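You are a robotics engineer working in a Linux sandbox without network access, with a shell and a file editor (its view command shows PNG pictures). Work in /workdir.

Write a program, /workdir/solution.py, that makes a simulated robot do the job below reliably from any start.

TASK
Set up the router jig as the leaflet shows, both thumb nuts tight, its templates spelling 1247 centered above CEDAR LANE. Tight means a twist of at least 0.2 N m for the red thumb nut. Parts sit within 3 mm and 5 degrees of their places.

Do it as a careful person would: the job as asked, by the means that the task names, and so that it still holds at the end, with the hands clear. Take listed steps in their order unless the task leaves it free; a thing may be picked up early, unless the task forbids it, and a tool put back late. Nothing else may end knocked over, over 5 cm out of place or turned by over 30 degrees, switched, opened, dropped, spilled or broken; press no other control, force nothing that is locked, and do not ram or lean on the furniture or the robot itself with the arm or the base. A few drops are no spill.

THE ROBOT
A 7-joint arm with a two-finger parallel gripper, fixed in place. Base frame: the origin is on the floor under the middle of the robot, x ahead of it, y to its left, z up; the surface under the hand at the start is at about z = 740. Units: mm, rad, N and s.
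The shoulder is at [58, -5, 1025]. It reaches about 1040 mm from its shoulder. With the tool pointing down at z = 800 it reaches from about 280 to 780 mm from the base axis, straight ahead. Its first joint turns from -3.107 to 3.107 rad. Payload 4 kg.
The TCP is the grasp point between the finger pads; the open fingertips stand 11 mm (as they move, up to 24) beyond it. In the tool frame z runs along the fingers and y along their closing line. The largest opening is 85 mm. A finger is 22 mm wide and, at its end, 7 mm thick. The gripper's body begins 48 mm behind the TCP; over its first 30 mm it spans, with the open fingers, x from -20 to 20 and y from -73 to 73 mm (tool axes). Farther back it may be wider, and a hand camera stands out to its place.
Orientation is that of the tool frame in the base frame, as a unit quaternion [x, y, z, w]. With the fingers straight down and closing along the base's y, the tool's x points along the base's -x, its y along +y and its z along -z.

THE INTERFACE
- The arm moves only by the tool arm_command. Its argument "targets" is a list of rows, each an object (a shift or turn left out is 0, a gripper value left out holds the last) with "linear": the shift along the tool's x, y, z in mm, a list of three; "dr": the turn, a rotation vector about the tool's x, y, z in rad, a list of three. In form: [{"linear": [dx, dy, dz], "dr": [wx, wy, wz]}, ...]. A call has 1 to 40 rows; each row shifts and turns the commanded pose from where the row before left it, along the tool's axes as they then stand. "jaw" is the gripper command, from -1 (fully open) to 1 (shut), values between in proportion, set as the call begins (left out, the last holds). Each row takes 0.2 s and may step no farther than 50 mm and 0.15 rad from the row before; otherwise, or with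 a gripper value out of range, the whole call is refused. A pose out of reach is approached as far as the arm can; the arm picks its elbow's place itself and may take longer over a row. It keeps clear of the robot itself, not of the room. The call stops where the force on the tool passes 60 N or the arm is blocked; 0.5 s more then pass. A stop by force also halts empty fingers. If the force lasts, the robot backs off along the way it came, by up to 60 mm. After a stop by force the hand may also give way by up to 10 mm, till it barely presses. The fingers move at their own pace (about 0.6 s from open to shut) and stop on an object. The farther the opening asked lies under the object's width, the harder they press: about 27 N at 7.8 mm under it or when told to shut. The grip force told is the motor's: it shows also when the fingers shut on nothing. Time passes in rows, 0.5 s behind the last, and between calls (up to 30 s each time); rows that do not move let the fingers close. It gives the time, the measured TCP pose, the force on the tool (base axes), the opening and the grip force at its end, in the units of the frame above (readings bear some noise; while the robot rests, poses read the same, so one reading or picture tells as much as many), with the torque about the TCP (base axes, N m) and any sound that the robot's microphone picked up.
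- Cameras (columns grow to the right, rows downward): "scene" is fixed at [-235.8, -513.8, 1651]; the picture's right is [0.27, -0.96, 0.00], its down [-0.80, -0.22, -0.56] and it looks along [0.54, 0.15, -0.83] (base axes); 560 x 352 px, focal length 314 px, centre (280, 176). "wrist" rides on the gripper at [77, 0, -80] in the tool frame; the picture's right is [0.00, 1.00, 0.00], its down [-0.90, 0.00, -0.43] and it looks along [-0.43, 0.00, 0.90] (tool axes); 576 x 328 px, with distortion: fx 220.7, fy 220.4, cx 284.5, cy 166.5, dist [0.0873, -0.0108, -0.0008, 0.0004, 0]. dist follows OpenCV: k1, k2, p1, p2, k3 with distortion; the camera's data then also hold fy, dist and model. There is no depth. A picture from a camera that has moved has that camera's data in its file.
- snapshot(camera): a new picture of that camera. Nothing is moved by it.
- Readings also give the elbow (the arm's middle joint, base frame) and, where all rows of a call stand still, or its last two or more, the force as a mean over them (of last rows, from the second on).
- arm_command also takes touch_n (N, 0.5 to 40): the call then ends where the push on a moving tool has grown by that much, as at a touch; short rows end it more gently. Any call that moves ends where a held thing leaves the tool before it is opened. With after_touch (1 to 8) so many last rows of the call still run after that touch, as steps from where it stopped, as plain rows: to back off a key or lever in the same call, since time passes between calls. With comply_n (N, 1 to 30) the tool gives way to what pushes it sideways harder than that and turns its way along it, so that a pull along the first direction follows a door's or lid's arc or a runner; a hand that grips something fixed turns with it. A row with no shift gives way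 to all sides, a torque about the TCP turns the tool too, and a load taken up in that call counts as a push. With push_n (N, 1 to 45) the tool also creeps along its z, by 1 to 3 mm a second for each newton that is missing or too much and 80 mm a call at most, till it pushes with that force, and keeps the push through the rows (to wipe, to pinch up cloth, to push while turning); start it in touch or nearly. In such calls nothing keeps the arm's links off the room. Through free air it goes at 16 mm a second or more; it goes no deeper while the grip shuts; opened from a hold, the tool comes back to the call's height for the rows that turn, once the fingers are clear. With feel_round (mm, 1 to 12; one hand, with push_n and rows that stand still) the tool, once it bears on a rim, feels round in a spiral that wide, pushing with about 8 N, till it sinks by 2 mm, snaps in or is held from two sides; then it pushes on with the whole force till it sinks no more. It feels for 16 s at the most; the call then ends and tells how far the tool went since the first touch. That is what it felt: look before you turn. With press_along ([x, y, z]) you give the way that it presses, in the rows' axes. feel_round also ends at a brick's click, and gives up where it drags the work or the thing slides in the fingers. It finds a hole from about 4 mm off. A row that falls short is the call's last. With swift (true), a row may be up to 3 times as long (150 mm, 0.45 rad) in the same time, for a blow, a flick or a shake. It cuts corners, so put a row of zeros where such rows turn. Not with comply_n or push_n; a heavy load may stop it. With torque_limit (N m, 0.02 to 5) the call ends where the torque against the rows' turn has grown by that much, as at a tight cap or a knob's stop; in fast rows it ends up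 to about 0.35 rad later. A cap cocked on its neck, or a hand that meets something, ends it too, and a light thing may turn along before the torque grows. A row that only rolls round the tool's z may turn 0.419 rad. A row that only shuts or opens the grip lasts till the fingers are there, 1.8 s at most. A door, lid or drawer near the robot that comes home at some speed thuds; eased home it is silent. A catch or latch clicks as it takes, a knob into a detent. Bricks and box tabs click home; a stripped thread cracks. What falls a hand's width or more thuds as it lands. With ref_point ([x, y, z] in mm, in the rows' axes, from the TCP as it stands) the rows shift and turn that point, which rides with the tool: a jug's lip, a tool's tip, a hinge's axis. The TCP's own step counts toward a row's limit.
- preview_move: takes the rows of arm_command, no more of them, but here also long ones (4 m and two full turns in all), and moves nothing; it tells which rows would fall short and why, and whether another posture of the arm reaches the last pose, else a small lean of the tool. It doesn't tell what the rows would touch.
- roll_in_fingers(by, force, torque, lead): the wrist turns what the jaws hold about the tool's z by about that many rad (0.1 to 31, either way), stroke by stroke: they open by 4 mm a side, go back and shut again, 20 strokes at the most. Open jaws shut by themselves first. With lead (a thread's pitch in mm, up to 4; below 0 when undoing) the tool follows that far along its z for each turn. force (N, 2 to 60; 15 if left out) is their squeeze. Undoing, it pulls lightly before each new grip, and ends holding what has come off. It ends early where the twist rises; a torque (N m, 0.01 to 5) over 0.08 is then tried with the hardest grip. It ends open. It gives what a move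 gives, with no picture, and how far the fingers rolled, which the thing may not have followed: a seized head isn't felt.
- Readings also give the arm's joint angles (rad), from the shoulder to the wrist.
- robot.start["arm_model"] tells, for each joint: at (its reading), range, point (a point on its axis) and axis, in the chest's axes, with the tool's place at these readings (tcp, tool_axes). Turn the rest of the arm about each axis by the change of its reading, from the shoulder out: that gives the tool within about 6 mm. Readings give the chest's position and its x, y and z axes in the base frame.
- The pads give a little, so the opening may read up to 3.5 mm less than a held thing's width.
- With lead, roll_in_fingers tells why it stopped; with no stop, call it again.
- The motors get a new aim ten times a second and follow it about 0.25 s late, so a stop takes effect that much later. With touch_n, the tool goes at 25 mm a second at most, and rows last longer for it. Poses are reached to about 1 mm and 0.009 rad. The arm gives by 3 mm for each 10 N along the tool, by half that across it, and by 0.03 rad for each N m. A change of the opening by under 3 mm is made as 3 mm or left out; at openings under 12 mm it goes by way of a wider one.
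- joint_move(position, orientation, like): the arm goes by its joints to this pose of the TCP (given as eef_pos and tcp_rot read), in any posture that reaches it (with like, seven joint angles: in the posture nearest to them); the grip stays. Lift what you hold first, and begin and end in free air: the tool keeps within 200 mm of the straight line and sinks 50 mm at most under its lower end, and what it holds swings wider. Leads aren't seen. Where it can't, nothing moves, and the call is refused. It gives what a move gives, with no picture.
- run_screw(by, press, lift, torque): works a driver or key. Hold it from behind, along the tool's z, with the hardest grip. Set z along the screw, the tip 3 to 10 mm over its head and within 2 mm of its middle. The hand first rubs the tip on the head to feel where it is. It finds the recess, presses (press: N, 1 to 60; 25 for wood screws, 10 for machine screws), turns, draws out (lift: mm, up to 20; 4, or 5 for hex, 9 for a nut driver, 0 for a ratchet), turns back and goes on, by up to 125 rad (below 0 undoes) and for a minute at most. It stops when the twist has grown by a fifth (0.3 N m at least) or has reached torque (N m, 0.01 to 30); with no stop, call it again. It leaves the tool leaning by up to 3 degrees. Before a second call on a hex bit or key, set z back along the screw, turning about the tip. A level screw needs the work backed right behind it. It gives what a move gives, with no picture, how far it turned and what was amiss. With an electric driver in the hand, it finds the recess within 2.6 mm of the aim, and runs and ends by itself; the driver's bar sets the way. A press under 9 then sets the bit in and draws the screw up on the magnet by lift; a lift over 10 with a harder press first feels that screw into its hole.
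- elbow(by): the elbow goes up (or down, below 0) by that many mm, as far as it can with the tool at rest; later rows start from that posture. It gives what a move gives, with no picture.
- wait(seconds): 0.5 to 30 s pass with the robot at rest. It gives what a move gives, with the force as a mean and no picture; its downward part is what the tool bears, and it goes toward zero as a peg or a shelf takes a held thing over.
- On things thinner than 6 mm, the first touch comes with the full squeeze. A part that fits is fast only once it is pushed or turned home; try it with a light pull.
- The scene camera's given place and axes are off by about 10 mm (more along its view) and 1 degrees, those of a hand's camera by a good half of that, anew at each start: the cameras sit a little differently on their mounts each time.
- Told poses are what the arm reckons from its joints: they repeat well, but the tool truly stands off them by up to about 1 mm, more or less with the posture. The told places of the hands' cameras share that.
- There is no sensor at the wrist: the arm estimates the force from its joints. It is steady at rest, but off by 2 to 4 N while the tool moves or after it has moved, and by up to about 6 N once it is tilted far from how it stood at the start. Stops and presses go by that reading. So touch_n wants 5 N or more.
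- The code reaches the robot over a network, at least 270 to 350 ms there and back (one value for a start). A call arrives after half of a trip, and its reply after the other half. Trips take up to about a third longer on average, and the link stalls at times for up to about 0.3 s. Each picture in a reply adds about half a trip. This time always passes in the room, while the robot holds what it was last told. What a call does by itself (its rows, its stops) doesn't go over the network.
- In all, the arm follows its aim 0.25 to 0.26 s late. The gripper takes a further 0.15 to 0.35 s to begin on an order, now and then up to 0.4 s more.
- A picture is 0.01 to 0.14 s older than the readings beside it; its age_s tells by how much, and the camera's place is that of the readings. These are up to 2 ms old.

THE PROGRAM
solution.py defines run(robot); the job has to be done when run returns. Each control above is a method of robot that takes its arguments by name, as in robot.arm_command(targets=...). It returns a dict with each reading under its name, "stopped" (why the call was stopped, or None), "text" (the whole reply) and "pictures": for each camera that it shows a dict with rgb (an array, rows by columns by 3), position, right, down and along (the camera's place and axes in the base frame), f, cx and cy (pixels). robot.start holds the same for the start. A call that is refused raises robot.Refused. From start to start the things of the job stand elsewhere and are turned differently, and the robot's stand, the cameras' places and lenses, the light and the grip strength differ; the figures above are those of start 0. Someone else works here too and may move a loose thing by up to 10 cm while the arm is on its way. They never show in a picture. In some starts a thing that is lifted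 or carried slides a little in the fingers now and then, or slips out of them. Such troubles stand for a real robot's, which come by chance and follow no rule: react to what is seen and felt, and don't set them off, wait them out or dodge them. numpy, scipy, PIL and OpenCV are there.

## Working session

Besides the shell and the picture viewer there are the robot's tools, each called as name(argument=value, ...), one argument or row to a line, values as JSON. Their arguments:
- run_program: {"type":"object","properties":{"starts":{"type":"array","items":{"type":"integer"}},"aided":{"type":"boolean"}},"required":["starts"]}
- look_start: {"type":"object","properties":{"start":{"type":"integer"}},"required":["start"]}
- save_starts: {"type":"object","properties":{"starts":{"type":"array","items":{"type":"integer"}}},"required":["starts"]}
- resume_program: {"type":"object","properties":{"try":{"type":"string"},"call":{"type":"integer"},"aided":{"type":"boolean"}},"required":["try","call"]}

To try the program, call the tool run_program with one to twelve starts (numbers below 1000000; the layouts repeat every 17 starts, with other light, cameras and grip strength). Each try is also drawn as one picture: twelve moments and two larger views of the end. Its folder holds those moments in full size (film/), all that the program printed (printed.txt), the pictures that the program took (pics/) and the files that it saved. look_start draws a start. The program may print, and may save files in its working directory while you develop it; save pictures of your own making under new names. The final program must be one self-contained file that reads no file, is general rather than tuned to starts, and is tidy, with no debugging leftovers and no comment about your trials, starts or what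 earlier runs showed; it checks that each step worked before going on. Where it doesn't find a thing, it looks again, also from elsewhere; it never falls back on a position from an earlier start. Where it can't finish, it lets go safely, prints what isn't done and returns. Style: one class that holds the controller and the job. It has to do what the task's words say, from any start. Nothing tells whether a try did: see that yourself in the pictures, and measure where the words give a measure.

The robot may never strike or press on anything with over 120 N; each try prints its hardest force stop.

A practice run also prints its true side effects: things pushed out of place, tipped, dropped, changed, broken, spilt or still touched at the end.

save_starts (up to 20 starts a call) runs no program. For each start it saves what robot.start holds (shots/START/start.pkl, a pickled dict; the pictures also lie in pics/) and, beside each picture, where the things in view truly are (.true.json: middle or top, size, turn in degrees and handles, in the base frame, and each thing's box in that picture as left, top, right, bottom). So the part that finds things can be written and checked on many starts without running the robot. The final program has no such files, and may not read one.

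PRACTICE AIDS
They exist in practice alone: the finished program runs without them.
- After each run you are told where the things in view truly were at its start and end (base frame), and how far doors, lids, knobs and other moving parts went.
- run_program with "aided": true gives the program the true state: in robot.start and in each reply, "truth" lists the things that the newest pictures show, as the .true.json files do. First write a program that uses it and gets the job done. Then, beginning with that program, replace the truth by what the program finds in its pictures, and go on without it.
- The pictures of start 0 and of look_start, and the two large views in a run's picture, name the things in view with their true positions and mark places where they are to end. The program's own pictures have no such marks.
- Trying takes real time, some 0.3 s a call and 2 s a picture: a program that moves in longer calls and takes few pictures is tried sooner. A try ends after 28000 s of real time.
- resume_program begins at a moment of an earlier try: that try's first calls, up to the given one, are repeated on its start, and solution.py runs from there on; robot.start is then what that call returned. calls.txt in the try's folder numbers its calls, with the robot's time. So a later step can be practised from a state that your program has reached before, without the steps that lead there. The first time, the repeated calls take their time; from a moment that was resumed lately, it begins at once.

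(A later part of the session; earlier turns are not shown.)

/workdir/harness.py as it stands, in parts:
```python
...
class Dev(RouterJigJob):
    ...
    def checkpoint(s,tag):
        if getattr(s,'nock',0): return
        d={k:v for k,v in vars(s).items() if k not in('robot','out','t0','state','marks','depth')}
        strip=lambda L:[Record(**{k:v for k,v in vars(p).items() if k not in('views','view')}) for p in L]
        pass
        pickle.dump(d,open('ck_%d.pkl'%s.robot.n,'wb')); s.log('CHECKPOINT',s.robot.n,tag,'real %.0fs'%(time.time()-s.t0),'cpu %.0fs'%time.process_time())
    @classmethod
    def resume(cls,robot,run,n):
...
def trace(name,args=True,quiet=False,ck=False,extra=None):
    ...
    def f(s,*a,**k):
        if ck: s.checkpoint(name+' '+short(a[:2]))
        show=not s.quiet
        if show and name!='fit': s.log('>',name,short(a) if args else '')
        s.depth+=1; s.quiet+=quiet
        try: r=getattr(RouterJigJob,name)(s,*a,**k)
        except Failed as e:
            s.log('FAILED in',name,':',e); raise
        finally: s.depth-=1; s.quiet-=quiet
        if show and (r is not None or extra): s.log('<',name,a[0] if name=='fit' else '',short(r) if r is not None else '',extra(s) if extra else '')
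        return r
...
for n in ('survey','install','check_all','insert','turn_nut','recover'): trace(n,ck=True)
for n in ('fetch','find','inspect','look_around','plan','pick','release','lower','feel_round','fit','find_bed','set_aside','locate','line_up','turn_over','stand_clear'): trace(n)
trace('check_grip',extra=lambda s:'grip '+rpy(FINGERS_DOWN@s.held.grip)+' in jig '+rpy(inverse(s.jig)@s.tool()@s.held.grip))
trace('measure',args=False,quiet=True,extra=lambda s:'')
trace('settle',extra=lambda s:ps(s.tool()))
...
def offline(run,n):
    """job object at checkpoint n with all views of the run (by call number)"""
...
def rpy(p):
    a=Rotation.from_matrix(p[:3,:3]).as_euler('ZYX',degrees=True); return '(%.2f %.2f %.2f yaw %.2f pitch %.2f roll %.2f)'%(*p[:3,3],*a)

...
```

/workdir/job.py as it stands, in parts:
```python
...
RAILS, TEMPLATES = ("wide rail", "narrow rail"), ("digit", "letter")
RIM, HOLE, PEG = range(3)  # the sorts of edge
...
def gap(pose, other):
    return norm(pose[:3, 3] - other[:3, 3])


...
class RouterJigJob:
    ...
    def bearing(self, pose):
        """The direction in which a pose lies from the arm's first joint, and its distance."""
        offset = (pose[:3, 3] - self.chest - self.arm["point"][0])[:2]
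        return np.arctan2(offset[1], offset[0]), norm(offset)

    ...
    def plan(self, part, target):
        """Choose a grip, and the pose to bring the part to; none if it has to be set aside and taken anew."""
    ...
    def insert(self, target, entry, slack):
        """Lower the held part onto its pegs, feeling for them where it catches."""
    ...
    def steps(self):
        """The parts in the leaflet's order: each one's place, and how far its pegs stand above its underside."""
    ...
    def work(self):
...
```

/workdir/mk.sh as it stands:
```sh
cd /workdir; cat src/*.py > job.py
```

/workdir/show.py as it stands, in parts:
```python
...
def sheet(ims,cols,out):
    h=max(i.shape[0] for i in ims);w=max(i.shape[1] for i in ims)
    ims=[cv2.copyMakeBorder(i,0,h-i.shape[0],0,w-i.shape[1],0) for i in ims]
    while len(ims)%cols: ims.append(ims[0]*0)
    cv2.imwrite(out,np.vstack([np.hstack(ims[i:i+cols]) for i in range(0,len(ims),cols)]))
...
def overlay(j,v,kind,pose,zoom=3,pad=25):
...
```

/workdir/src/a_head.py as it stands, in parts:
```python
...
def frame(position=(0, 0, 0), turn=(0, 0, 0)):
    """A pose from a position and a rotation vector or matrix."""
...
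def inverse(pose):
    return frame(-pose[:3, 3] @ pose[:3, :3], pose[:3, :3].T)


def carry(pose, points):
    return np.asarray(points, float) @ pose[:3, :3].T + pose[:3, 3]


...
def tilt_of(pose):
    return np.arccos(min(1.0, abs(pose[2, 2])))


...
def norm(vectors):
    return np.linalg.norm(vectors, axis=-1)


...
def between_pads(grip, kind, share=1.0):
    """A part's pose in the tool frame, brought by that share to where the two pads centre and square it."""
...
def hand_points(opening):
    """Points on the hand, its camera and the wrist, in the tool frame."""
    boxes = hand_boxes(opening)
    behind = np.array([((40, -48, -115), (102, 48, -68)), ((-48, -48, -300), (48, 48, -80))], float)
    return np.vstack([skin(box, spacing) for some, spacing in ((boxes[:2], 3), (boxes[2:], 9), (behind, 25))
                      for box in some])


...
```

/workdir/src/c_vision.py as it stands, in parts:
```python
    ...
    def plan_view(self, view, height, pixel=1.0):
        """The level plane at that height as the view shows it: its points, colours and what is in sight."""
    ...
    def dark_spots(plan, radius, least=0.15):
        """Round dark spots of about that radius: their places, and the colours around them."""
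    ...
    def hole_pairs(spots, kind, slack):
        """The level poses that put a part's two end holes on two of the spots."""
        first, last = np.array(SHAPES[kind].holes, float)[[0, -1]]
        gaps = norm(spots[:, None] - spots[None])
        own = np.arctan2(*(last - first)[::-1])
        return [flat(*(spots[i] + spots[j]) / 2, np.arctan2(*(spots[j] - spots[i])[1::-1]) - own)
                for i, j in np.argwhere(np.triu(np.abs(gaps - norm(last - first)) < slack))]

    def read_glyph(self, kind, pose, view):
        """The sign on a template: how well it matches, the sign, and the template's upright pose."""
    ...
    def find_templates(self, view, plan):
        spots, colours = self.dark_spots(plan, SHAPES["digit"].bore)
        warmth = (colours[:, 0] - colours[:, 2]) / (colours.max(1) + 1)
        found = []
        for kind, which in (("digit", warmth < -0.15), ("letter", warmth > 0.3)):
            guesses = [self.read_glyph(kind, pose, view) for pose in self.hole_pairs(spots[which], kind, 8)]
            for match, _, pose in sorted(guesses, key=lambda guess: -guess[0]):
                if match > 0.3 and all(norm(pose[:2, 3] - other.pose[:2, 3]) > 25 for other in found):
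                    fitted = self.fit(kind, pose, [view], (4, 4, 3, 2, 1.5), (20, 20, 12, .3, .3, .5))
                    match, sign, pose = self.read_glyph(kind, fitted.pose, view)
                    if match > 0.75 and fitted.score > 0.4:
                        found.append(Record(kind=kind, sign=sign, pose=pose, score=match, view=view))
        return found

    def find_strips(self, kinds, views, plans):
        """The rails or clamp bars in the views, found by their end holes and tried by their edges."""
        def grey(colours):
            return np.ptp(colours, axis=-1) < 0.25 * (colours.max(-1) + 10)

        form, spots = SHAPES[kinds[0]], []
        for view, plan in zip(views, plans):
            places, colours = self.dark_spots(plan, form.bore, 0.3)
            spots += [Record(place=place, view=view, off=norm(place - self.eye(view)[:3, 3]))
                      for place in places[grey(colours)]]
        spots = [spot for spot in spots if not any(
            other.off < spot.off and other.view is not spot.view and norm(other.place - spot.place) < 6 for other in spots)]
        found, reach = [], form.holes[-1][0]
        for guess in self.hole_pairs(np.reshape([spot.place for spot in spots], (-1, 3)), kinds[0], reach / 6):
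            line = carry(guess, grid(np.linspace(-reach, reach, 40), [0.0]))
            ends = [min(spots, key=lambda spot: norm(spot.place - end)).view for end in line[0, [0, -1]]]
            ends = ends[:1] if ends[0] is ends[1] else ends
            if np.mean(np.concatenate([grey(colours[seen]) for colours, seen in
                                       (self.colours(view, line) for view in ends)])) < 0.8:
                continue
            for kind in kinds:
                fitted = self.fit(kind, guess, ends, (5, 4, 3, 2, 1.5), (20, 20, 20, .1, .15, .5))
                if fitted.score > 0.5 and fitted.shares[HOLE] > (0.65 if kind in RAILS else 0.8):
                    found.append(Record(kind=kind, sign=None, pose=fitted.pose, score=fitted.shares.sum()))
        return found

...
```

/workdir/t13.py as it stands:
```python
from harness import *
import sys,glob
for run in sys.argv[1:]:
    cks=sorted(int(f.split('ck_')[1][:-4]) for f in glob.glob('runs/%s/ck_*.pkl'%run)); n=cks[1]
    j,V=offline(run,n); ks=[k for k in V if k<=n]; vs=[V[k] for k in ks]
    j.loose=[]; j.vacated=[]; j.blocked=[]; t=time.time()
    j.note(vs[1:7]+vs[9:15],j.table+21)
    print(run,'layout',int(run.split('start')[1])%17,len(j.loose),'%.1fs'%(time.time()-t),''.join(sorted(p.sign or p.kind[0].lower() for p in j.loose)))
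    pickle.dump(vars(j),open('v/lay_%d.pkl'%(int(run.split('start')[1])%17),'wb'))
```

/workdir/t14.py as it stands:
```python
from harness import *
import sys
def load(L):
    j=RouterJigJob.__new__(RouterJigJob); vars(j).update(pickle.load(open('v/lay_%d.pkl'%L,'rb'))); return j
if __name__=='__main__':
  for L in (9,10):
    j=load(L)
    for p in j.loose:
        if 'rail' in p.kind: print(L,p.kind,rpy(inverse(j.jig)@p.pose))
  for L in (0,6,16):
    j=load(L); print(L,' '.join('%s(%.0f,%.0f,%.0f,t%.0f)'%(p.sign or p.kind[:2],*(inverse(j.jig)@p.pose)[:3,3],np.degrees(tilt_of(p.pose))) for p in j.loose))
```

View /workdir/v/a.png

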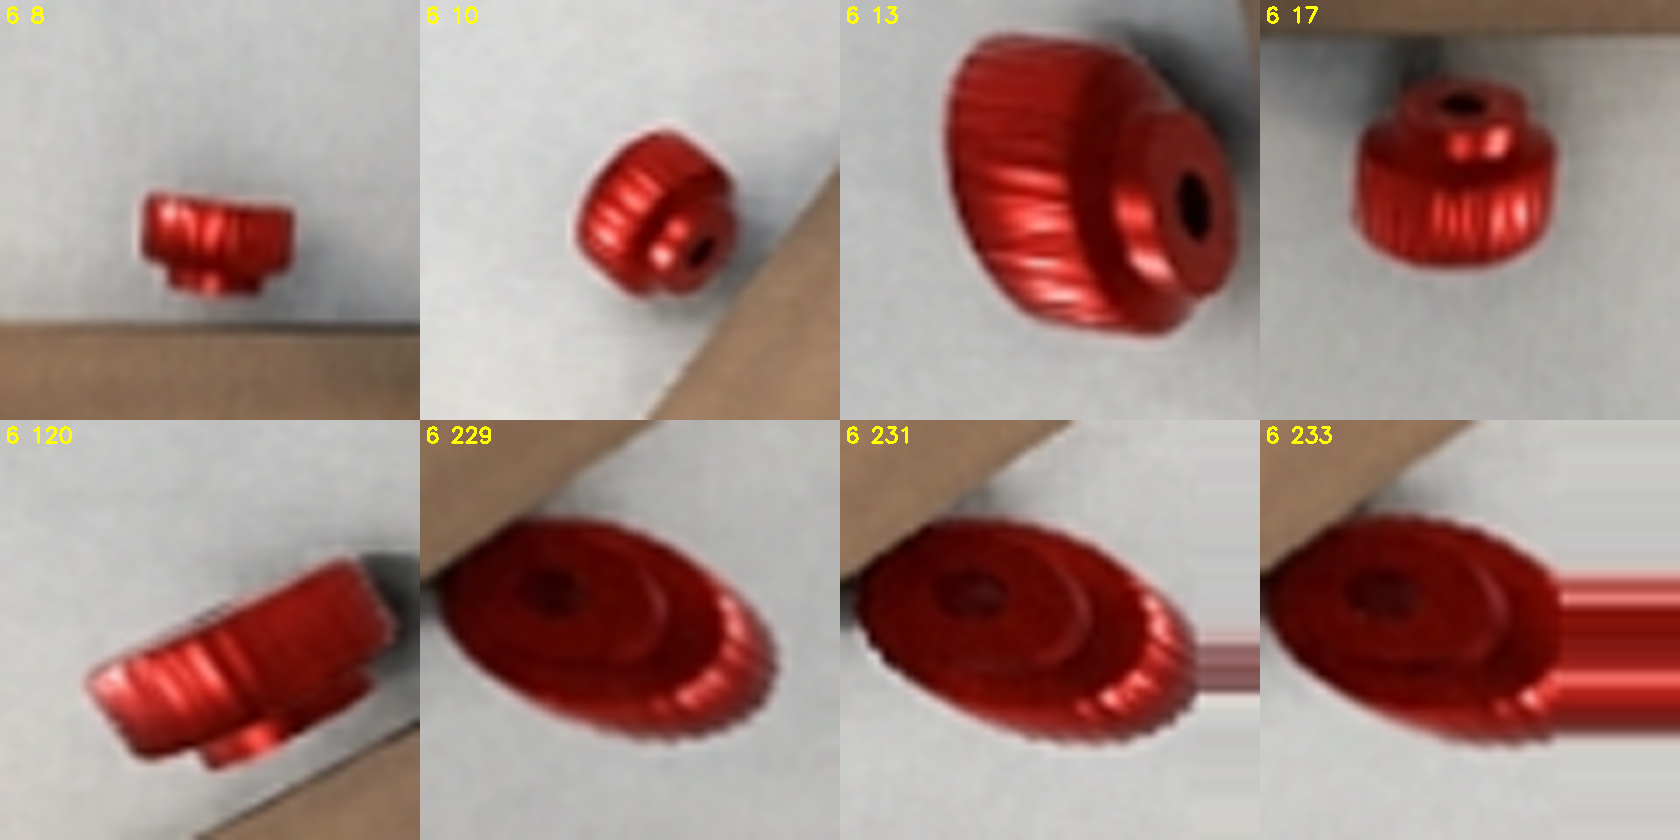

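```bash
cd /workdir; cat > t15.py <<'E'
from harness import *
import glob,show
def first(run):
    n=sorted(int(f.split('ck_')[1][:-4]) for f in glob.glob('runs/%s/ck_*.pkl'%run))[1]
    j,V=offline(run,n); j.vacated=[]; j.blocked=[]; return j,{k:v for k,v in V.items() if k<=n}
if __name__=='__main__':
  for run in ('019_start26','019_start27'):
    j,V=first(run); vs=list(V.values()); vs=vs[1:7]+vs[9:15]
    plans=[j.plan_view(v,j.table+21) for v in vs]
    f0=j.fit
    def fit(kind,*a,**k):
        r=f0(kind,*a,**k)
        if r.score>0.5 and r.shares[HOLE]>.65: print(kind,rpy(inverse(j.jig)@r.pose),'%.2f'%r.score,r.shares,np.bincount(r.sources))
        return r
    j.fit=fit; j.find_strips(RAILS,vs,plans)
  ims=[]
  for run,k,P in (('019_start17',27,(440,-245,-22)),('019_start17',36,(440,-245,-22)),('017_start6',27,(435,-250,-22))):
    j,V=first(run); v=V[k]; plan=j.plan_view(v,j.table+21)
    spots,col=j.dark_spots(plan,2.5); near=norm(spots-carry(j.jig,P))<50; print(run,k,carry(inverse(j.jig),spots[near]).round().tolist(),((col[:,0]-col[:,2])/(col.max(1)+1))[near])
    for pose in j.hole_pairs(spots[near],'letter',8):
        m,s,p=j.read_glyph('letter',pose,v)
        if m>0.2:
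            for tilt in (0,.35,-.35):
                f=j.fit('letter',p@frame(turn=(0,tilt,0)),[v],(4,4,3,2,1.5),(20,20,12,.3,.3,.5)); print('  %.2f'%m,s,tilt,rpy(inverse(j.jig)@f.pose),'%.2f'%f.score,f.shares,j.read_glyph('letter',f.pose,v)[:2]); ims.append(show.overlay(j,v,'letter',f.pose,4,12))
  show.sheet(ims,6,'v/a.png')
E
python3 t15.py
```

```text
narrow rail (17.20 -141.26 -11.34 yaw 1.37 pitch -0.10 roll -0.95) 1.00 [1.   1.   0.74] [315 291]
narrow rail (17.33 -141.35 -11.34 yaw 1.35 pitch -0.17 roll 1.33) 1.00 [1.   1.   0.83] [312]
wide rail (18.45 -192.10 -11.31 yaw 1.40 pitch -0.07 roll 0.79) 0.92 [0.96 1.   0.69] [465 431]
narrow rail (19.69 -242.78 -11.39 yaw 1.32 pitch 0.18 roll 3.45) 0.65 [0.81 1.   0.76] [301 264]
narrow rail (17.06 -141.00 -11.78 yaw 1.30 pitch 0.02 roll -0.36) 0.67 [0.96 1.   0.82] [ 34 291]
narrow rail (17.21 -141.23 -11.27 yaw 1.38 pitch -0.07 roll 1.23) 1.00 [1.   1.   0.75] [314 291]
narrow rail (17.14 -140.99 -12.23 yaw 1.32 pitch 0.23 roll 2.41) 1.00 [1.   1.   0.75] [  0 291]
wide rail (20.95 -152.36 -21.99 yaw 7.67 pitch -6.33 roll 0.22) 0.57 [0.57 0.69 0.  ] [67]
wide rail (-12.76 -180.36 -12.21 yaw -2.31 pitch 0.03 roll 1.04) 0.99 [1.   1.   0.69] [475 397]
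narrow rail (-14.89 -231.03 -12.03 yaw -2.36 pitch 0.14 roll 1.71) 0.73 [0.85 1.   0.81] [317 257]
narrow rail (-10.69 -129.16 -12.36 yaw -2.33 pitch 0.01 roll -2.20) 0.78 [0.96 1.   0.93] [ 43 270]
narrow rail (207.78 -236.56 -4.40 yaw -1.38 pitch -2.18 roll -2.86) 0.66 [0.66 0.81 0.32] [287]
019_start17 27 [[468.0, -204.0, -17.0], [456.0, -223.0, -17.0], [445.0, -217.0, -17.0], [447.0, -225.0, -17.0], [438.0, -217.0, -17.0], [436.0, -224.0, -17.0], [426.0, -214.0, -17.0], [424.0, -221.0, -17.0], [414.0, -218.0, -17.0]] [0.24 0.75 0.72 0.74 0.73 0.74 0.7  0.71 0.71]
  0.22 A 0 (448.48 -192.84 8.35 yaw -58.81 pitch 17.97 roll 25.24) 0.00 [0. 0. 0.] (0.13771235942840576, 'A')
  0.22 A 0.35 (448.67 -196.03 9.36 yaw -64.23 pitch 2.75 roll 7.50) 0.21 [0.21 0.59 0.  ] (0.17337551712989807, 'L')
  0.22 A -0.35 (448.74 -186.93 17.53 yaw -62.72 pitch 2.71 roll 36.33) 0.00 [0. 0. 0.] (0.08077343553304672, 'R')
  0.58 E 0 (435.15 -218.04 -8.65 yaw -103.19 pitch 3.04 roll -9.09) 0.51 [0.51 0.56 0.  ] (0.451648473739624, 'D')
  0.58 E 0.35 (435.34 -220.33 -16.83 yaw -96.73 pitch 20.06 roll -0.00) 0.00 [0. 0. 0.] (0.9354842305183411, 'E')
  0.58 E -0.35 (434.70 -225.29 -23.51 yaw -104.65 pitch 24.05 roll -11.92) 0.00 [0. 0. 0.] (0.6788696646690369, 'E')
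019_start17 36 [[426.0, -214.0, -17.0], [433.0, -223.0, -17.0], [421.0, -221.0, -17.0], [412.0, -218.0, -17.0], [421.0, -283.0, -17.0]] [0.8  0.82 0.81 0.81 0.05]
017_start6 27 [[458.0, -210.0, -18.0], [467.0, -222.0, -18.0], [458.0, -235.0, -18.0], [448.0, -236.0, -18.0], [449.0, -244.0, -18.0], [438.0, -240.0, -18.0], [442.0, -247.0, -18.0], [434.0, -250.0, -18.0], [427.0, -243.0, -18.0], [421.0, -250.0, -18.0]] [0.28 0.33 0.79 0.79 0.75 0.78 0.73 0.79 0.77 0.75]
  0.28 C 0 (453.78 -236.50 -13.34 yaw 136.52 pitch 37.40 roll -5.31) 0.17 [0.17 0.69 0.  ] (-0.036693088710308075, 'L')
  0.28 C 0.35 (445.52 -244.42 -19.00 yaw 120.83 pitch 13.28 roll -8.87) 0.19 [0.19 0.34 0.  ] (0.12562339007854462, 'A')
  0.28 C -0.35 (447.62 -232.89 0.77 yaw 129.34 pitch -18.92 roll 35.54) 0.22 [0.22 0.56 0.  ] (0.13455602526664734, 'R')
  0.70 E 0 (439.41 -244.48 -19.77 yaw 118.16 pitch -15.43 roll -9.13) 0.00 [0. 0. 0.] (0.9267826676368713, 'E')
  0.70 E 0.35 (439.01 -248.25 -24.31 yaw 115.71 pitch -30.28 roll -6.95) 0.00 [0. 0. 0.] (0.45280829071998596, 'D')
  0.70 E -0.35 (439.34 -242.32 -17.58 yaw 111.31 pitch -20.06 roll 0.03) 0.00 [0. 0. 0.] (0.7512831687927246, 'E')
```

View /workdir/v/a.png

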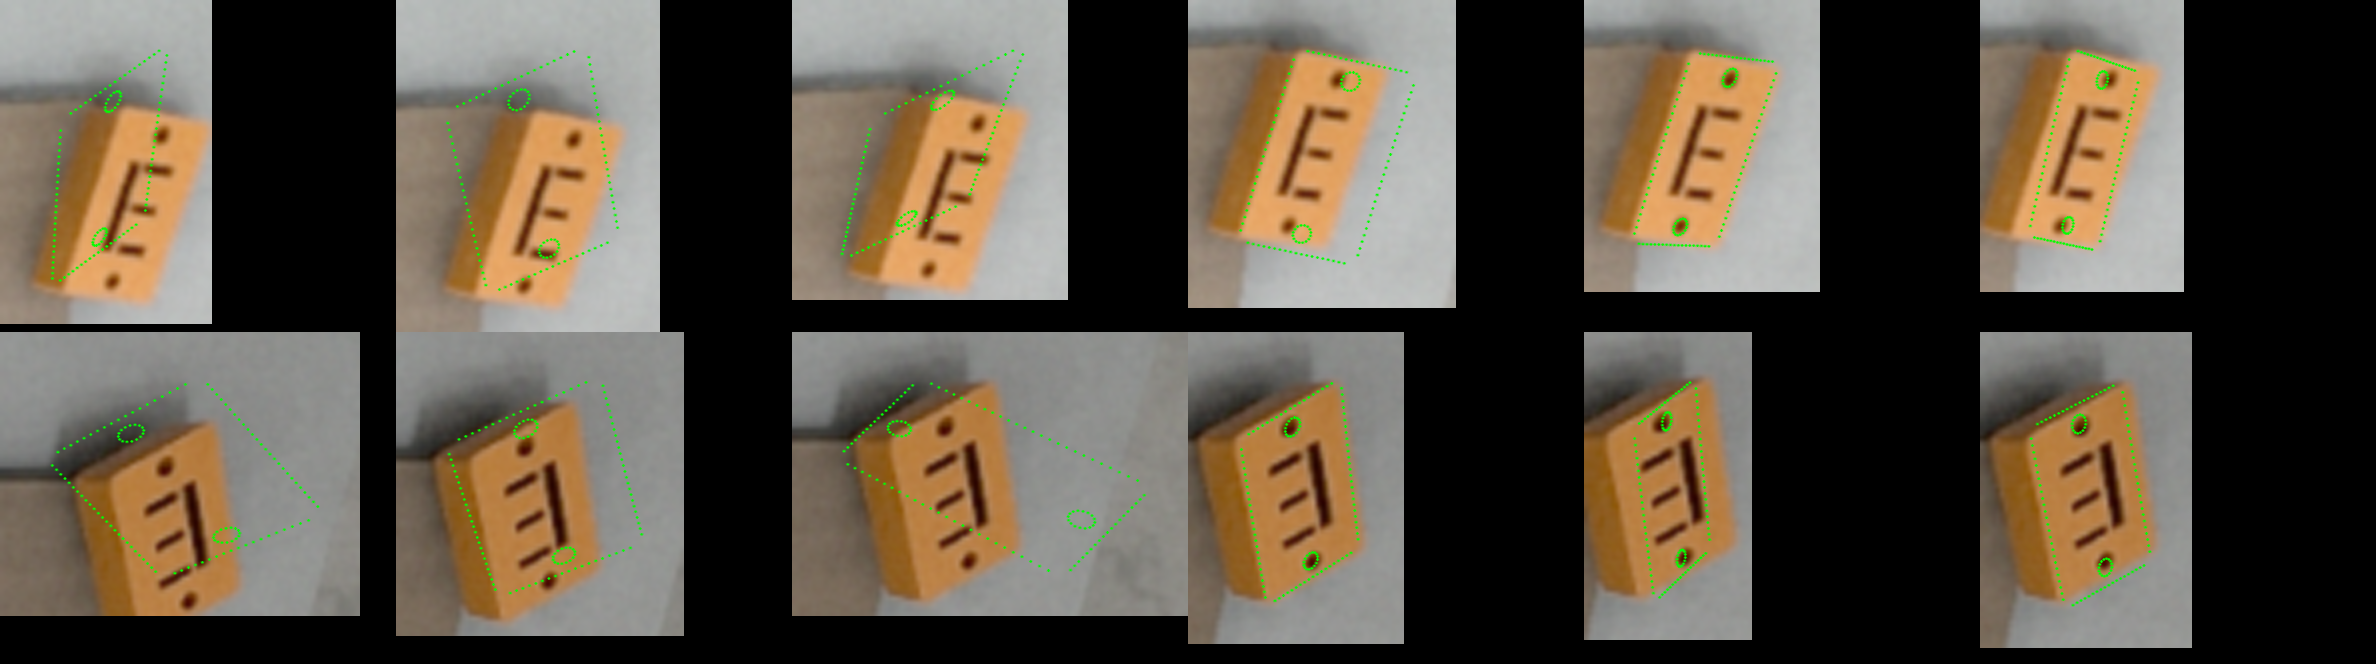

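```bash
cd /workdir && python3 - <<'E'
p='/workdir/src/c_vision.py'; s=open(p).read()
old=s[s.index('            for match, _, pose in sorted(guesses'):s.index('        return found\n\n    def find_strips')]
new='''            for (match, _, guess), tilt in product(sorted(guesses, key=lambda guess: -guess[0]), (0, .35, -.35)):
                if match > 0.3 + abs(tilt) / 2 and all(norm(guess[:2, 3] - other.pose[:2, 3]) > 25 for other in found):
                    fitted = self.fit(kind, guess @ frame(turn=(0, tilt, 0)), [view], (4, 4, 3, 2, 1.5), (20, 20, 12, .3, .3, .5))
                    match, sign, pose = self.read_glyph(kind, fitted.pose, view)
                    if match > 0.75 and fitted.score > 0.4:
                        found.append(Record(kind=kind, sign=sign, pose=pose, score=match, view=view))
'''
s=s.replace(old,new)
s=s.replace('if fitted.score > 0.5 and fitted.shares[HOLE] > (0.65 if kind in RAILS else 0.8):','if fitted.score > 0.5 and np.all(fitted.shares >= ((0, .65, .4) if kind in RAILS else (0, .8, 0))):')
open(p,'w').write(s)
E
sh mk.sh; python3 t13.py $(ls runs | grep 019_) 017_start1 017_start2 017_start6 017_start16 | awk '{print $3,$4,$5}' | tr '\n' ';'; cat > t16.py <<'E'
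from t14 import *
for L in map(int,sys.argv[1:]):
    j=load(L); j.locate=lambda p:None; out=[]; t0=time.time()
    for st in j.steps():
        known=[p for p in j.loose if (p.kind,p.sign)==(st.kind,st.sign)]
        nm=st.sign or st.kind[:2]
        if not known: out.append(nm+':missing'); continue
        p=min(known,key=lambda p:gap(p.pose,st.target))
        try:
            w=j.plan(p,st.target); h=inverse(between_pads(inverse(w.hold),p.kind)); tool=p.pose@w.hold
            room=j.room(carry(tool,hand_points(w.opening)),[o for o in j.loose+j.placed if o is not p])
            if w.cost>4 or w.target is None: out.append('%s:c%.1f d%.1f lean%.0f roll%.0f room%.1f r%.0f t%.0f%s'%(nm,w.cost,w.depth,np.degrees(tilt_of(h)),np.degrees(np.arcsin(w.hold[2,1])),room,j.bearing(p.pose)[1],np.degrees(tilt_of(p.pose)),' ASIDE' if w.target is None else ''))
            j.aim=st.target@h
        except Failed as e: out.append(nm+':FAIL r%.0f t%.0f'%(j.bearing(p.pose)[1],np.degrees(tilt_of(p.pose))))
        j.loose=[o for o in j.loose if o is not p]; j.placed.append(Record(kind=p.kind,sign=p.sign,pose=st.target))
    print(L,'%.0fs'%(time.time()-t0),' | '.join(out),flush=True)
E
echo; (python3 t16.py 0 1 2 3 4 5 6 7 > v/p1.txt 2>&1 &  python3 t16.py 8 9 10 11 12 13 14 16 > v/p2.txt 2>&1; wait); cat v/p1.txt v/p2.txt
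```

```text
0 21 7.0s;3 22 9.5s;4 22 5.6s;5 22 8.2s;7 22 11.2s;8 22 7.5s;9 22 12.4s;10 22 7.6s;11 22 8.2s;12 22 7.8s;13 22 8.8s;14 22 9.1s;1 22 8.1s;2 22 6.3s;6 21 7.4s;16 20 9.6s;
0 0s E:missing
1 0s na:c4.1 d8.5 lean20 roll0 room20.7 r215 t0
2 0s 
3 1s cl:c6.7 d6.4 lean20 roll-6 room7.0 r704 t12 | A:c6.3 d8.5 lean37 roll0 room2.8 r551 t0
4 0s na:c4.1 d8.5 lean20 roll0 room20.2 r208 t0
5 1s 
6 0s E:missing
7 0s E:c4.1 d6.8 lean0 roll0 room7.2 r554 t12
8 0s 
9 3s cl:c8.4 d3.1 lean0 roll-11 room15.0 r728 t10 | D:c5.1 d8.5 lean29 roll0 room14.5 r787 t0
10 1s cl:c5.8 d6.2 lean20 roll0 room7.9 r724 t14 | 2:c6.9 d8.5 lean37 roll0 room2.3 r551 t0
11 1s na:c4.1 d8.5 lean20 roll0 room20.3 r204 t0 | cl:c5.1 d5.0 lean11 roll0 room5.5 r665 t19
12 1s na:c4.4 d8.5 lean29 roll0 room21.0 r202 t0
13 1s A:c8.1 d8.5 lean0 roll0 room12.9 r611 t0 ASIDE
14 1s cl:c4.8 d5.2 lean0 roll-6 room11.0 r733 t0
16 3s cl:c4.6 d8.5 lean29 roll0 room11.2 r789 t0 | cl:missing | N:c11.2 d4.6 lean37 roll5 room14.7 r735 t14
```

```bash
cd /workdir && cat > solution.py <<'E'
import sys; sys.path.insert(0,'/workdir')
from harness import *
def run(robot):
    j=Dev(robot)
    try: j.work()
    except Exception: traceback.print_exc(file=j.out); traceback.print_exc(limit=-2)
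    j.checkpoint('end')
E
cp solution.py v/dev_solution.py; python3 - <<'E'
p='/workdir/harness.py'; s=open(p).read()
s=s.replace("strip=lambda L:[Record(**{k:v for k,v in vars(p).items() if k not in('views','view')}) for p in L]\n        pass\n","")
s=s.replace("        pickle.dump(d,open('ck_","pickle.dump(d,open('ck_") if "\n                pickle.dump(d" in s else s
s=s.replace("trace('measure',args=False,quiet=True,extra=lambda s:'')","trace('measure',args=False,quiet=True)\ntrace('locate',extra=lambda s:' '.join(rpy(inverse(s.jig)@s.lastm.pose).split()))")
s=s.replace("'set_aside','locate','line_up'","'set_aside','line_up'")
s=s.replace("        if show and (r is not None","        if name=='measure': s.lastm=r\n        if show and (r is not None")
s=s.replace("('robot','out','t0','state','marks','depth')","('robot','out','t0','state','marks','depth','lastm')")
open(p,'w').write(s)
E
sed -n '/def checkpoint/,/@classmethod/p' harness.py; python3 -c "import harness"
```

```text
    def checkpoint(s,tag):
        if getattr(s,'nock',0): return
        d={k:v for k,v in vars(s).items() if k not in('robot','out','t0','state','marks','depth','lastm')}
        pickle.dump(d,open('ck_%d.pkl'%s.robot.n,'wb')); s.log('CHECKPOINT',s.robot.n,tag,'real %.0fs'%(time.time()-s.t0),'cpu %.0fs'%time.process_time())
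    @classmethod
```

run_program(
  starts=[100,102,105,111,115],
)

```text
start 100: the program ran to its end; ended at 719 s after 361 calls; force stops 0; side effects: none; picture: runs/020_start100/film.png
truly, at the start (base frame, mm): router jig bed middle [467.0, -357.0, 775.0], turned -135.0 degrees; narrow pin rail middle [289.0, -204.0, 764.0], turned -133.0 degrees; wide pin rail middle [326.0, -239.0, 764.0], turned -133.0 degrees; narrow pin rail middle [363.0, -274.0, 764.0], turned -133.0 degrees; clamp bar middle [852.0, -101.0, 753.0], turned 149.0 degrees; clamp bar middle [238.0, -711.0, 753.0], turned -64.0 degrees; number one template middle [668.0, -38.0, 753.0], turned -133.0 degrees; number two template middle [311.0, -616.0, 753.0], turned -79.0 degrees; number four template middle [541.0, -6.0, 753.0], turned 166.0 degrees; number seven template middle [101.0, -587.0, 753.0], turned -134.0 degrees; letter c template middle [83.0, -487.0, 753.0], turned -134.0 degrees; letter e template middle [611.0, 108.0, 750.0], turned 56.0 degrees; letter d template middle [203.0, -603.0, 753.0], turned -24.0 degrees; letter a template middle [677.0, -152.0, 753.0], turned -54.0 degrees; letter r template middle [124.0, -444.0, 753.0], turned -134.0 degrees; letter l template middle [608.0, 18.0, 753.0], turned -133.0 degrees
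truly, at the end (base frame, mm): router jig bed middle [467.0, -357.0, 775.0], turned -135.0 degrees; narrow pin rail middle [425.0, -315.0, 787.0], turned -135.0 degrees; wide pin rail middle [468.0, -357.0, 787.0], turned -135.0 degrees; narrow pin rail middle [510.0, -399.0, 787.0], turned -135.0 degrees; clamp bar middle [872.0, -113.0, 745.0], turned 149.0 degrees; clamp bar middle [612.0, -212.0, 794.0], turned 44.0 degrees; number one template middle [668.0, -38.0, 753.0], turned -133.0 degrees; number four template middle [541.0, -6.0, 753.0], turned 166.0 degrees; number seven template middle [101.0, -587.0, 753.0], turned -134.0 degrees; letter e template middle [611.0, 108.0, 750.0], turned 56.0 degrees; letter a template middle [677.0, -152.0, 753.0], turned -54.0 degrees; letter l template middle [608.0, 18.0, 753.0], turned -133.0 degrees; letter n template middle [695.0, 46.0, 753.0], turned -75.0 degrees; letter e template middle [41.0, -530.0, 753.0], turned -134.0 degrees; red thumb nut middle [808.0, -50.0, 755.0], turned 103.0 degrees; number five template middle [728.0, -95.0, 753.0], turned -133.0 degrees
Stopped, as the arm does not reach it. Not done: clamp bar, thumb nut, thumb nut, digit 1, digit 2, digit 4, digit 7, letter C, letter E, letter D, letter A, letter R, letter L, letter A, letter N, letter E.

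start 102: the program ran to its end; ended at 3052 s after 798 calls; force stops 0; side effects: none; picture: runs/020_start102/film.png
truly, at the start (base frame, mm): router jig bed middle [397.0, -357.0, 775.0], turned -135.0 degrees; narrow pin rail middle [230.0, -191.0, 764.0], turned -135.0 degrees; wide pin rail middle [266.0, -227.0, 764.0], turned -135.0 degrees; narrow pin rail middle [303.0, -263.0, 764.0], turned -135.0 degrees; clamp bar middle [692.0, -151.0, 753.0], turned 135.0 degrees; clamp bar middle [186.0, -658.0, 753.0], turned 137.0 degrees; number one template middle [582.0, -40.0, 753.0], turned -135.0 degrees; number two template middle [113.0, -508.0, 753.0], turned -133.0 degrees; number four template middle [455.0, -37.0, 753.0], turned 155.0 degrees; number seven template middle [31.0, -596.0, 753.0], turned -133.0 degrees; letter c template middle [29.0, -500.0, 753.0], turned 46.0 degrees; letter e template middle [566.0, 60.0, 753.0], turned -135.0 degrees; letter d template middle [153.0, -594.0, 753.0], turned -78.0 degrees; letter a template middle [598.0, -142.0, 753.0], turned -135.0 degrees; letter r template middle [53.0, -452.0, 753.0], turned -133.0 degrees; letter l template middle [487.0, 57.0, 751.0], turned -159.0 degrees
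truly, at the end (base frame, mm): router jig bed middle [397.0, -357.0, 775.0], turned -135.0 degrees; narrow pin rail middle [230.0, -191.0, 764.0], turned -135.0 degrees; wide pin rail middle [266.0, -227.0, 764.0], turned -135.0 degrees; narrow pin rail middle [303.0, -263.0, 764.0], turned -135.0 degrees; clamp bar middle [692.0, -151.0, 753.0], turned 135.0 degrees; clamp bar middle [186.0, -658.0, 753.0], turned 137.0 degrees; number one template middle [582.0, -40.0, 753.0], turned -135.0 degrees; number two template middle [113.0, -508.0, 753.0], turned -133.0 degrees; number four template middle [455.0, -37.0, 753.0], turned 155.0 degrees; number seven template middle [31.0, -596.0, 753.0], turned -133.0 degrees; letter c template middle [29.0, -500.0, 753.0], turned 46.0 degrees; letter e template middle [566.0, 60.0, 753.0], turned -135.0 degrees; letter d template middle [153.0, -594.0, 753.0], turned -78.0 degrees; letter a template middle [598.0, -142.0, 753.0], turned -135.0 degrees; letter r template middle [53.0, -452.0, 753.0], turned -133.0 degrees; letter l template middle [487.0, 57.0, 751.0], turned -159.0 degrees
Stopped, as it is nowhere to be seen. Not done: wide rail, narrow rail, narrow rail, clamp bar, clamp bar, thumb nut, thumb nut, digit 1, digit 2, digit 4, digit 7, letter C, letter E, letter D, letter A, letter R, letter L, letter A, letter N, letter E.

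start 105: the program ran to its end; ended at 1525 s after 1117 calls; force stops 0; side effects: none; picture: runs/020_start105/film.png
truly, at the start (base frame, mm): router jig bed middle [397.0, -357.0, 775.0], turned -135.0 degrees; narrow pin rail middle [214.0, -197.0, 764.0], turned -132.0 degrees; wide pin rail middle [252.0, -231.0, 764.0], turned -132.0 degrees; narrow pin rail middle [290.0, -265.0, 764.0], turned -132.0 degrees; clamp bar middle [692.0, -151.0, 753.0], turned 135.0 degrees; clamp bar middle [204.0, -688.0, 752.0], turned 115.0 degrees; number one template middle [582.0, -40.0, 753.0], turned -135.0 degrees; number two template middle [122.0, -500.0, 753.0], turned -135.0 degrees; number four template middle [482.0, -25.0, 753.0], turned -135.0 degrees; number seven template middle [-9.0, -567.0, 753.0], turned -31.0 degrees; letter c template middle [22.0, -484.0, 753.0], turned -135.0 degrees; letter e template middle [589.0, 71.0, 753.0], turned -55.0 degrees; letter d template middle [163.0, -600.0, 753.0], turned 41.0 degrees; letter a template middle [591.0, -149.0, 753.0], turned -67.0 degrees; letter r template middle [64.0, -442.0, 753.0], turned -135.0 degrees; letter l template middle [489.0, 55.0, 752.0], turned 49.0 degrees
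truly, at the end (base frame, mm): router jig bed middle [397.0, -357.0, 775.0], turned -135.0 degrees; narrow pin rail middle [354.0, -315.0, 787.0], turned -135.0 degrees; wide pin rail middle [397.0, -358.0, 787.0], turned -135.0 degrees; narrow pin rail middle [439.0, -399.0, 787.0], turned -135.0 degrees; clamp bar middle [541.0, -212.0, 794.0], turned 45.0 degrees; number one template middle [582.0, -40.0, 753.0], turned -135.0 degrees; number four template middle [482.0, -25.0, 753.0], turned -135.0 degrees; number seven template middle [-9.0, -567.0, 753.0], turned -31.0 degrees; letter e template middle [589.0, 71.0, 753.0], turned -55.0 degrees; letter d template middle [163.0, -600.0, 753.0], turned 41.0 degrees; letter a template middle [591.0, -149.0, 753.0], turned -67.0 degrees; letter l template middle [489.0, 55.0, 752.0], turned 49.0 degrees; letter n template middle [624.0, 2.0, 753.0], turned -135.0 degrees; letter e template middle [-50.0, -518.0, 753.0], turned -137.0 degrees; red thumb nut middle [715.0, -49.0, 755.0], turned -69.0 degrees; rail board middle [252.0, -231.0, 748.0], turned -132.0 degrees
Traceback (most recent call last):
RecursionError: maximum recursion depth exceeded

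start 111: the program ran to its end; ended at 1407 s after 525 calls; force stops 0; side effects: none; picture: runs/020_start111/film.png
truly, at the start (base frame, mm): router jig bed middle [326.0, -428.0, 775.0], turned -135.0 degrees; narrow pin rail middle [140.0, -270.0, 764.0], turned -134.0 degrees; wide pin rail middle [177.0, -305.0, 764.0], turned -134.0 degrees; narrow pin rail middle [214.0, -340.0, 764.0], turned -134.0 degrees; clamp bar middle [621.0, -221.0, 753.0], turned 135.0 degrees; clamp bar middle [174.0, -720.0, 752.0], turned 95.0 degrees; number one template middle [511.0, -111.0, 753.0], turned -135.0 degrees; number two template middle [51.0, -571.0, 753.0], turned -135.0 degrees; number four template middle [411.0, -96.0, 753.0], turned -135.0 degrees; number seven template middle [-33.0, -655.0, 753.0], turned -135.0 degrees; letter c template middle [-49.0, -555.0, 753.0], turned -135.0 degrees; letter e template middle [496.0, -11.0, 753.0], turned -135.0 degrees; letter d template middle [72.0, -788.0, 753.0], turned 41.0 degrees; letter a template middle [527.0, -212.0, 753.0], turned -135.0 degrees; letter r template middle [-31.0, -497.0, 753.0], turned 37.0 degrees; letter l template middle [417.0, -10.0, 751.0], turned -116.0 degrees
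truly, at the end (base frame, mm): router jig bed middle [326.0, -428.0, 775.0], turned -135.0 degrees; narrow pin rail middle [284.0, -385.0, 787.0], turned -135.0 degrees; wide pin rail middle [326.0, -428.0, 787.0], turned -135.0 degrees; narrow pin rail middle [368.0, -469.0, 787.0], turned -135.0 degrees; clamp bar middle [472.0, -283.0, 794.0], turned 45.0 degrees; clamp bar middle [182.0, -573.0, 794.0], turned -135.0 degrees; number one template middle [391.0, -417.0, 794.0], turned -135.0 degrees; number two template middle [366.0, -442.0, 794.0], turned -135.0 degrees; number four template middle [341.0, -468.0, 794.0], turned -135.0 degrees; number seven template middle [315.0, -493.0, 794.0], turned -135.0 degrees; letter c template middle [414.0, -286.0, 794.0], turned -135.0 degrees; letter e template middle [388.0, -312.0, 794.0], turned -135.0 degrees; letter d template middle [362.0, -337.0, 794.0], turned -136.0 degrees; letter a template middle [337.0, -362.0, 794.0], turned -135.0 degrees; letter r template middle [312.0, -388.0, 794.0], turned -135.0 degrees; letter l template middle [261.0, -439.0, 794.0], turned -135.0 degrees
The jig is set up: 1247 above CEDAR LANE, both nuts tight.

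start 115: the program ran to its end; ended at 1435 s after 537 calls; force stops 0; side effects: none; picture: runs/020_start115/film.png
truly, at the start (base frame, mm): router jig bed middle [432.0, -322.0, 775.0], turned -135.0 degrees; narrow pin rail middle [261.0, -168.0, 764.0], turned -133.0 degrees; wide pin rail middle [298.0, -203.0, 764.0], turned -133.0 degrees; narrow pin rail middle [335.0, -238.0, 764.0], turned -133.0 degrees; clamp bar middle [799.0, -35.0, 752.0], turned 109.0 degrees; clamp bar middle [226.0, -617.0, 753.0], turned 135.0 degrees; number one template middle [617.0, -5.0, 753.0], turned -135.0 degrees; number two template middle [158.0, -465.0, 753.0], turned -135.0 degrees; number four template middle [499.0, 0.0, 753.0], turned -83.0 degrees; number seven template middle [78.0, -558.0, 753.0], turned 101.0 degrees; letter c template middle [98.0, -431.0, 753.0], turned -54.0 degrees; letter e template middle [602.0, 95.0, 753.0], turned -135.0 degrees; letter d template middle [179.0, -554.0, 753.0], turned 141.0 degrees; letter a template middle [652.0, -151.0, 753.0], turned -60.0 degrees; letter r template middle [64.0, -362.0, 750.0], turned -25.0 degrees; letter l template middle [559.0, 53.0, 753.0], turned -135.0 degrees
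truly, at the end (base frame, mm): router jig bed middle [432.0, -322.0, 775.0], turned -135.0 degrees; narrow pin rail middle [390.0, -279.0, 787.0], turned -135.0 degrees; wide pin rail middle [433.0, -322.0, 787.0], turned -135.0 degrees; narrow pin rail middle [473.0, -364.0, 787.0], turned -135.0 degrees; clamp bar middle [577.0, -176.0, 794.0], turned -135.0 degrees; clamp bar middle [286.0, -467.0, 794.0], turned -135.0 degrees; number one template middle [497.0, -311.0, 794.0], turned -135.0 degrees; number two template middle [471.0, -336.0, 794.0], turned -135.0 degrees; number four template middle [446.0, -361.0, 794.0], turned -135.0 degrees; number seven template middle [420.0, -387.0, 794.0], turned -136.0 degrees; letter c template middle [520.0, -180.0, 794.0], turned -135.0 degrees; letter e template middle [495.0, -206.0, 794.0], turned -135.0 degrees; letter d template middle [469.0, -231.0, 794.0], turned -135.0 degrees; letter a template middle [444.0, -256.0, 794.0], turned -135.0 degrees; letter r template middle [418.0, -282.0, 794.0], turned -135.0 degrees; letter l template middle [367.0, -333.0, 794.0], turned -135.0 degrees
The jig is set up: 1247 above CEDAR LANE, both nuts tight.
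```

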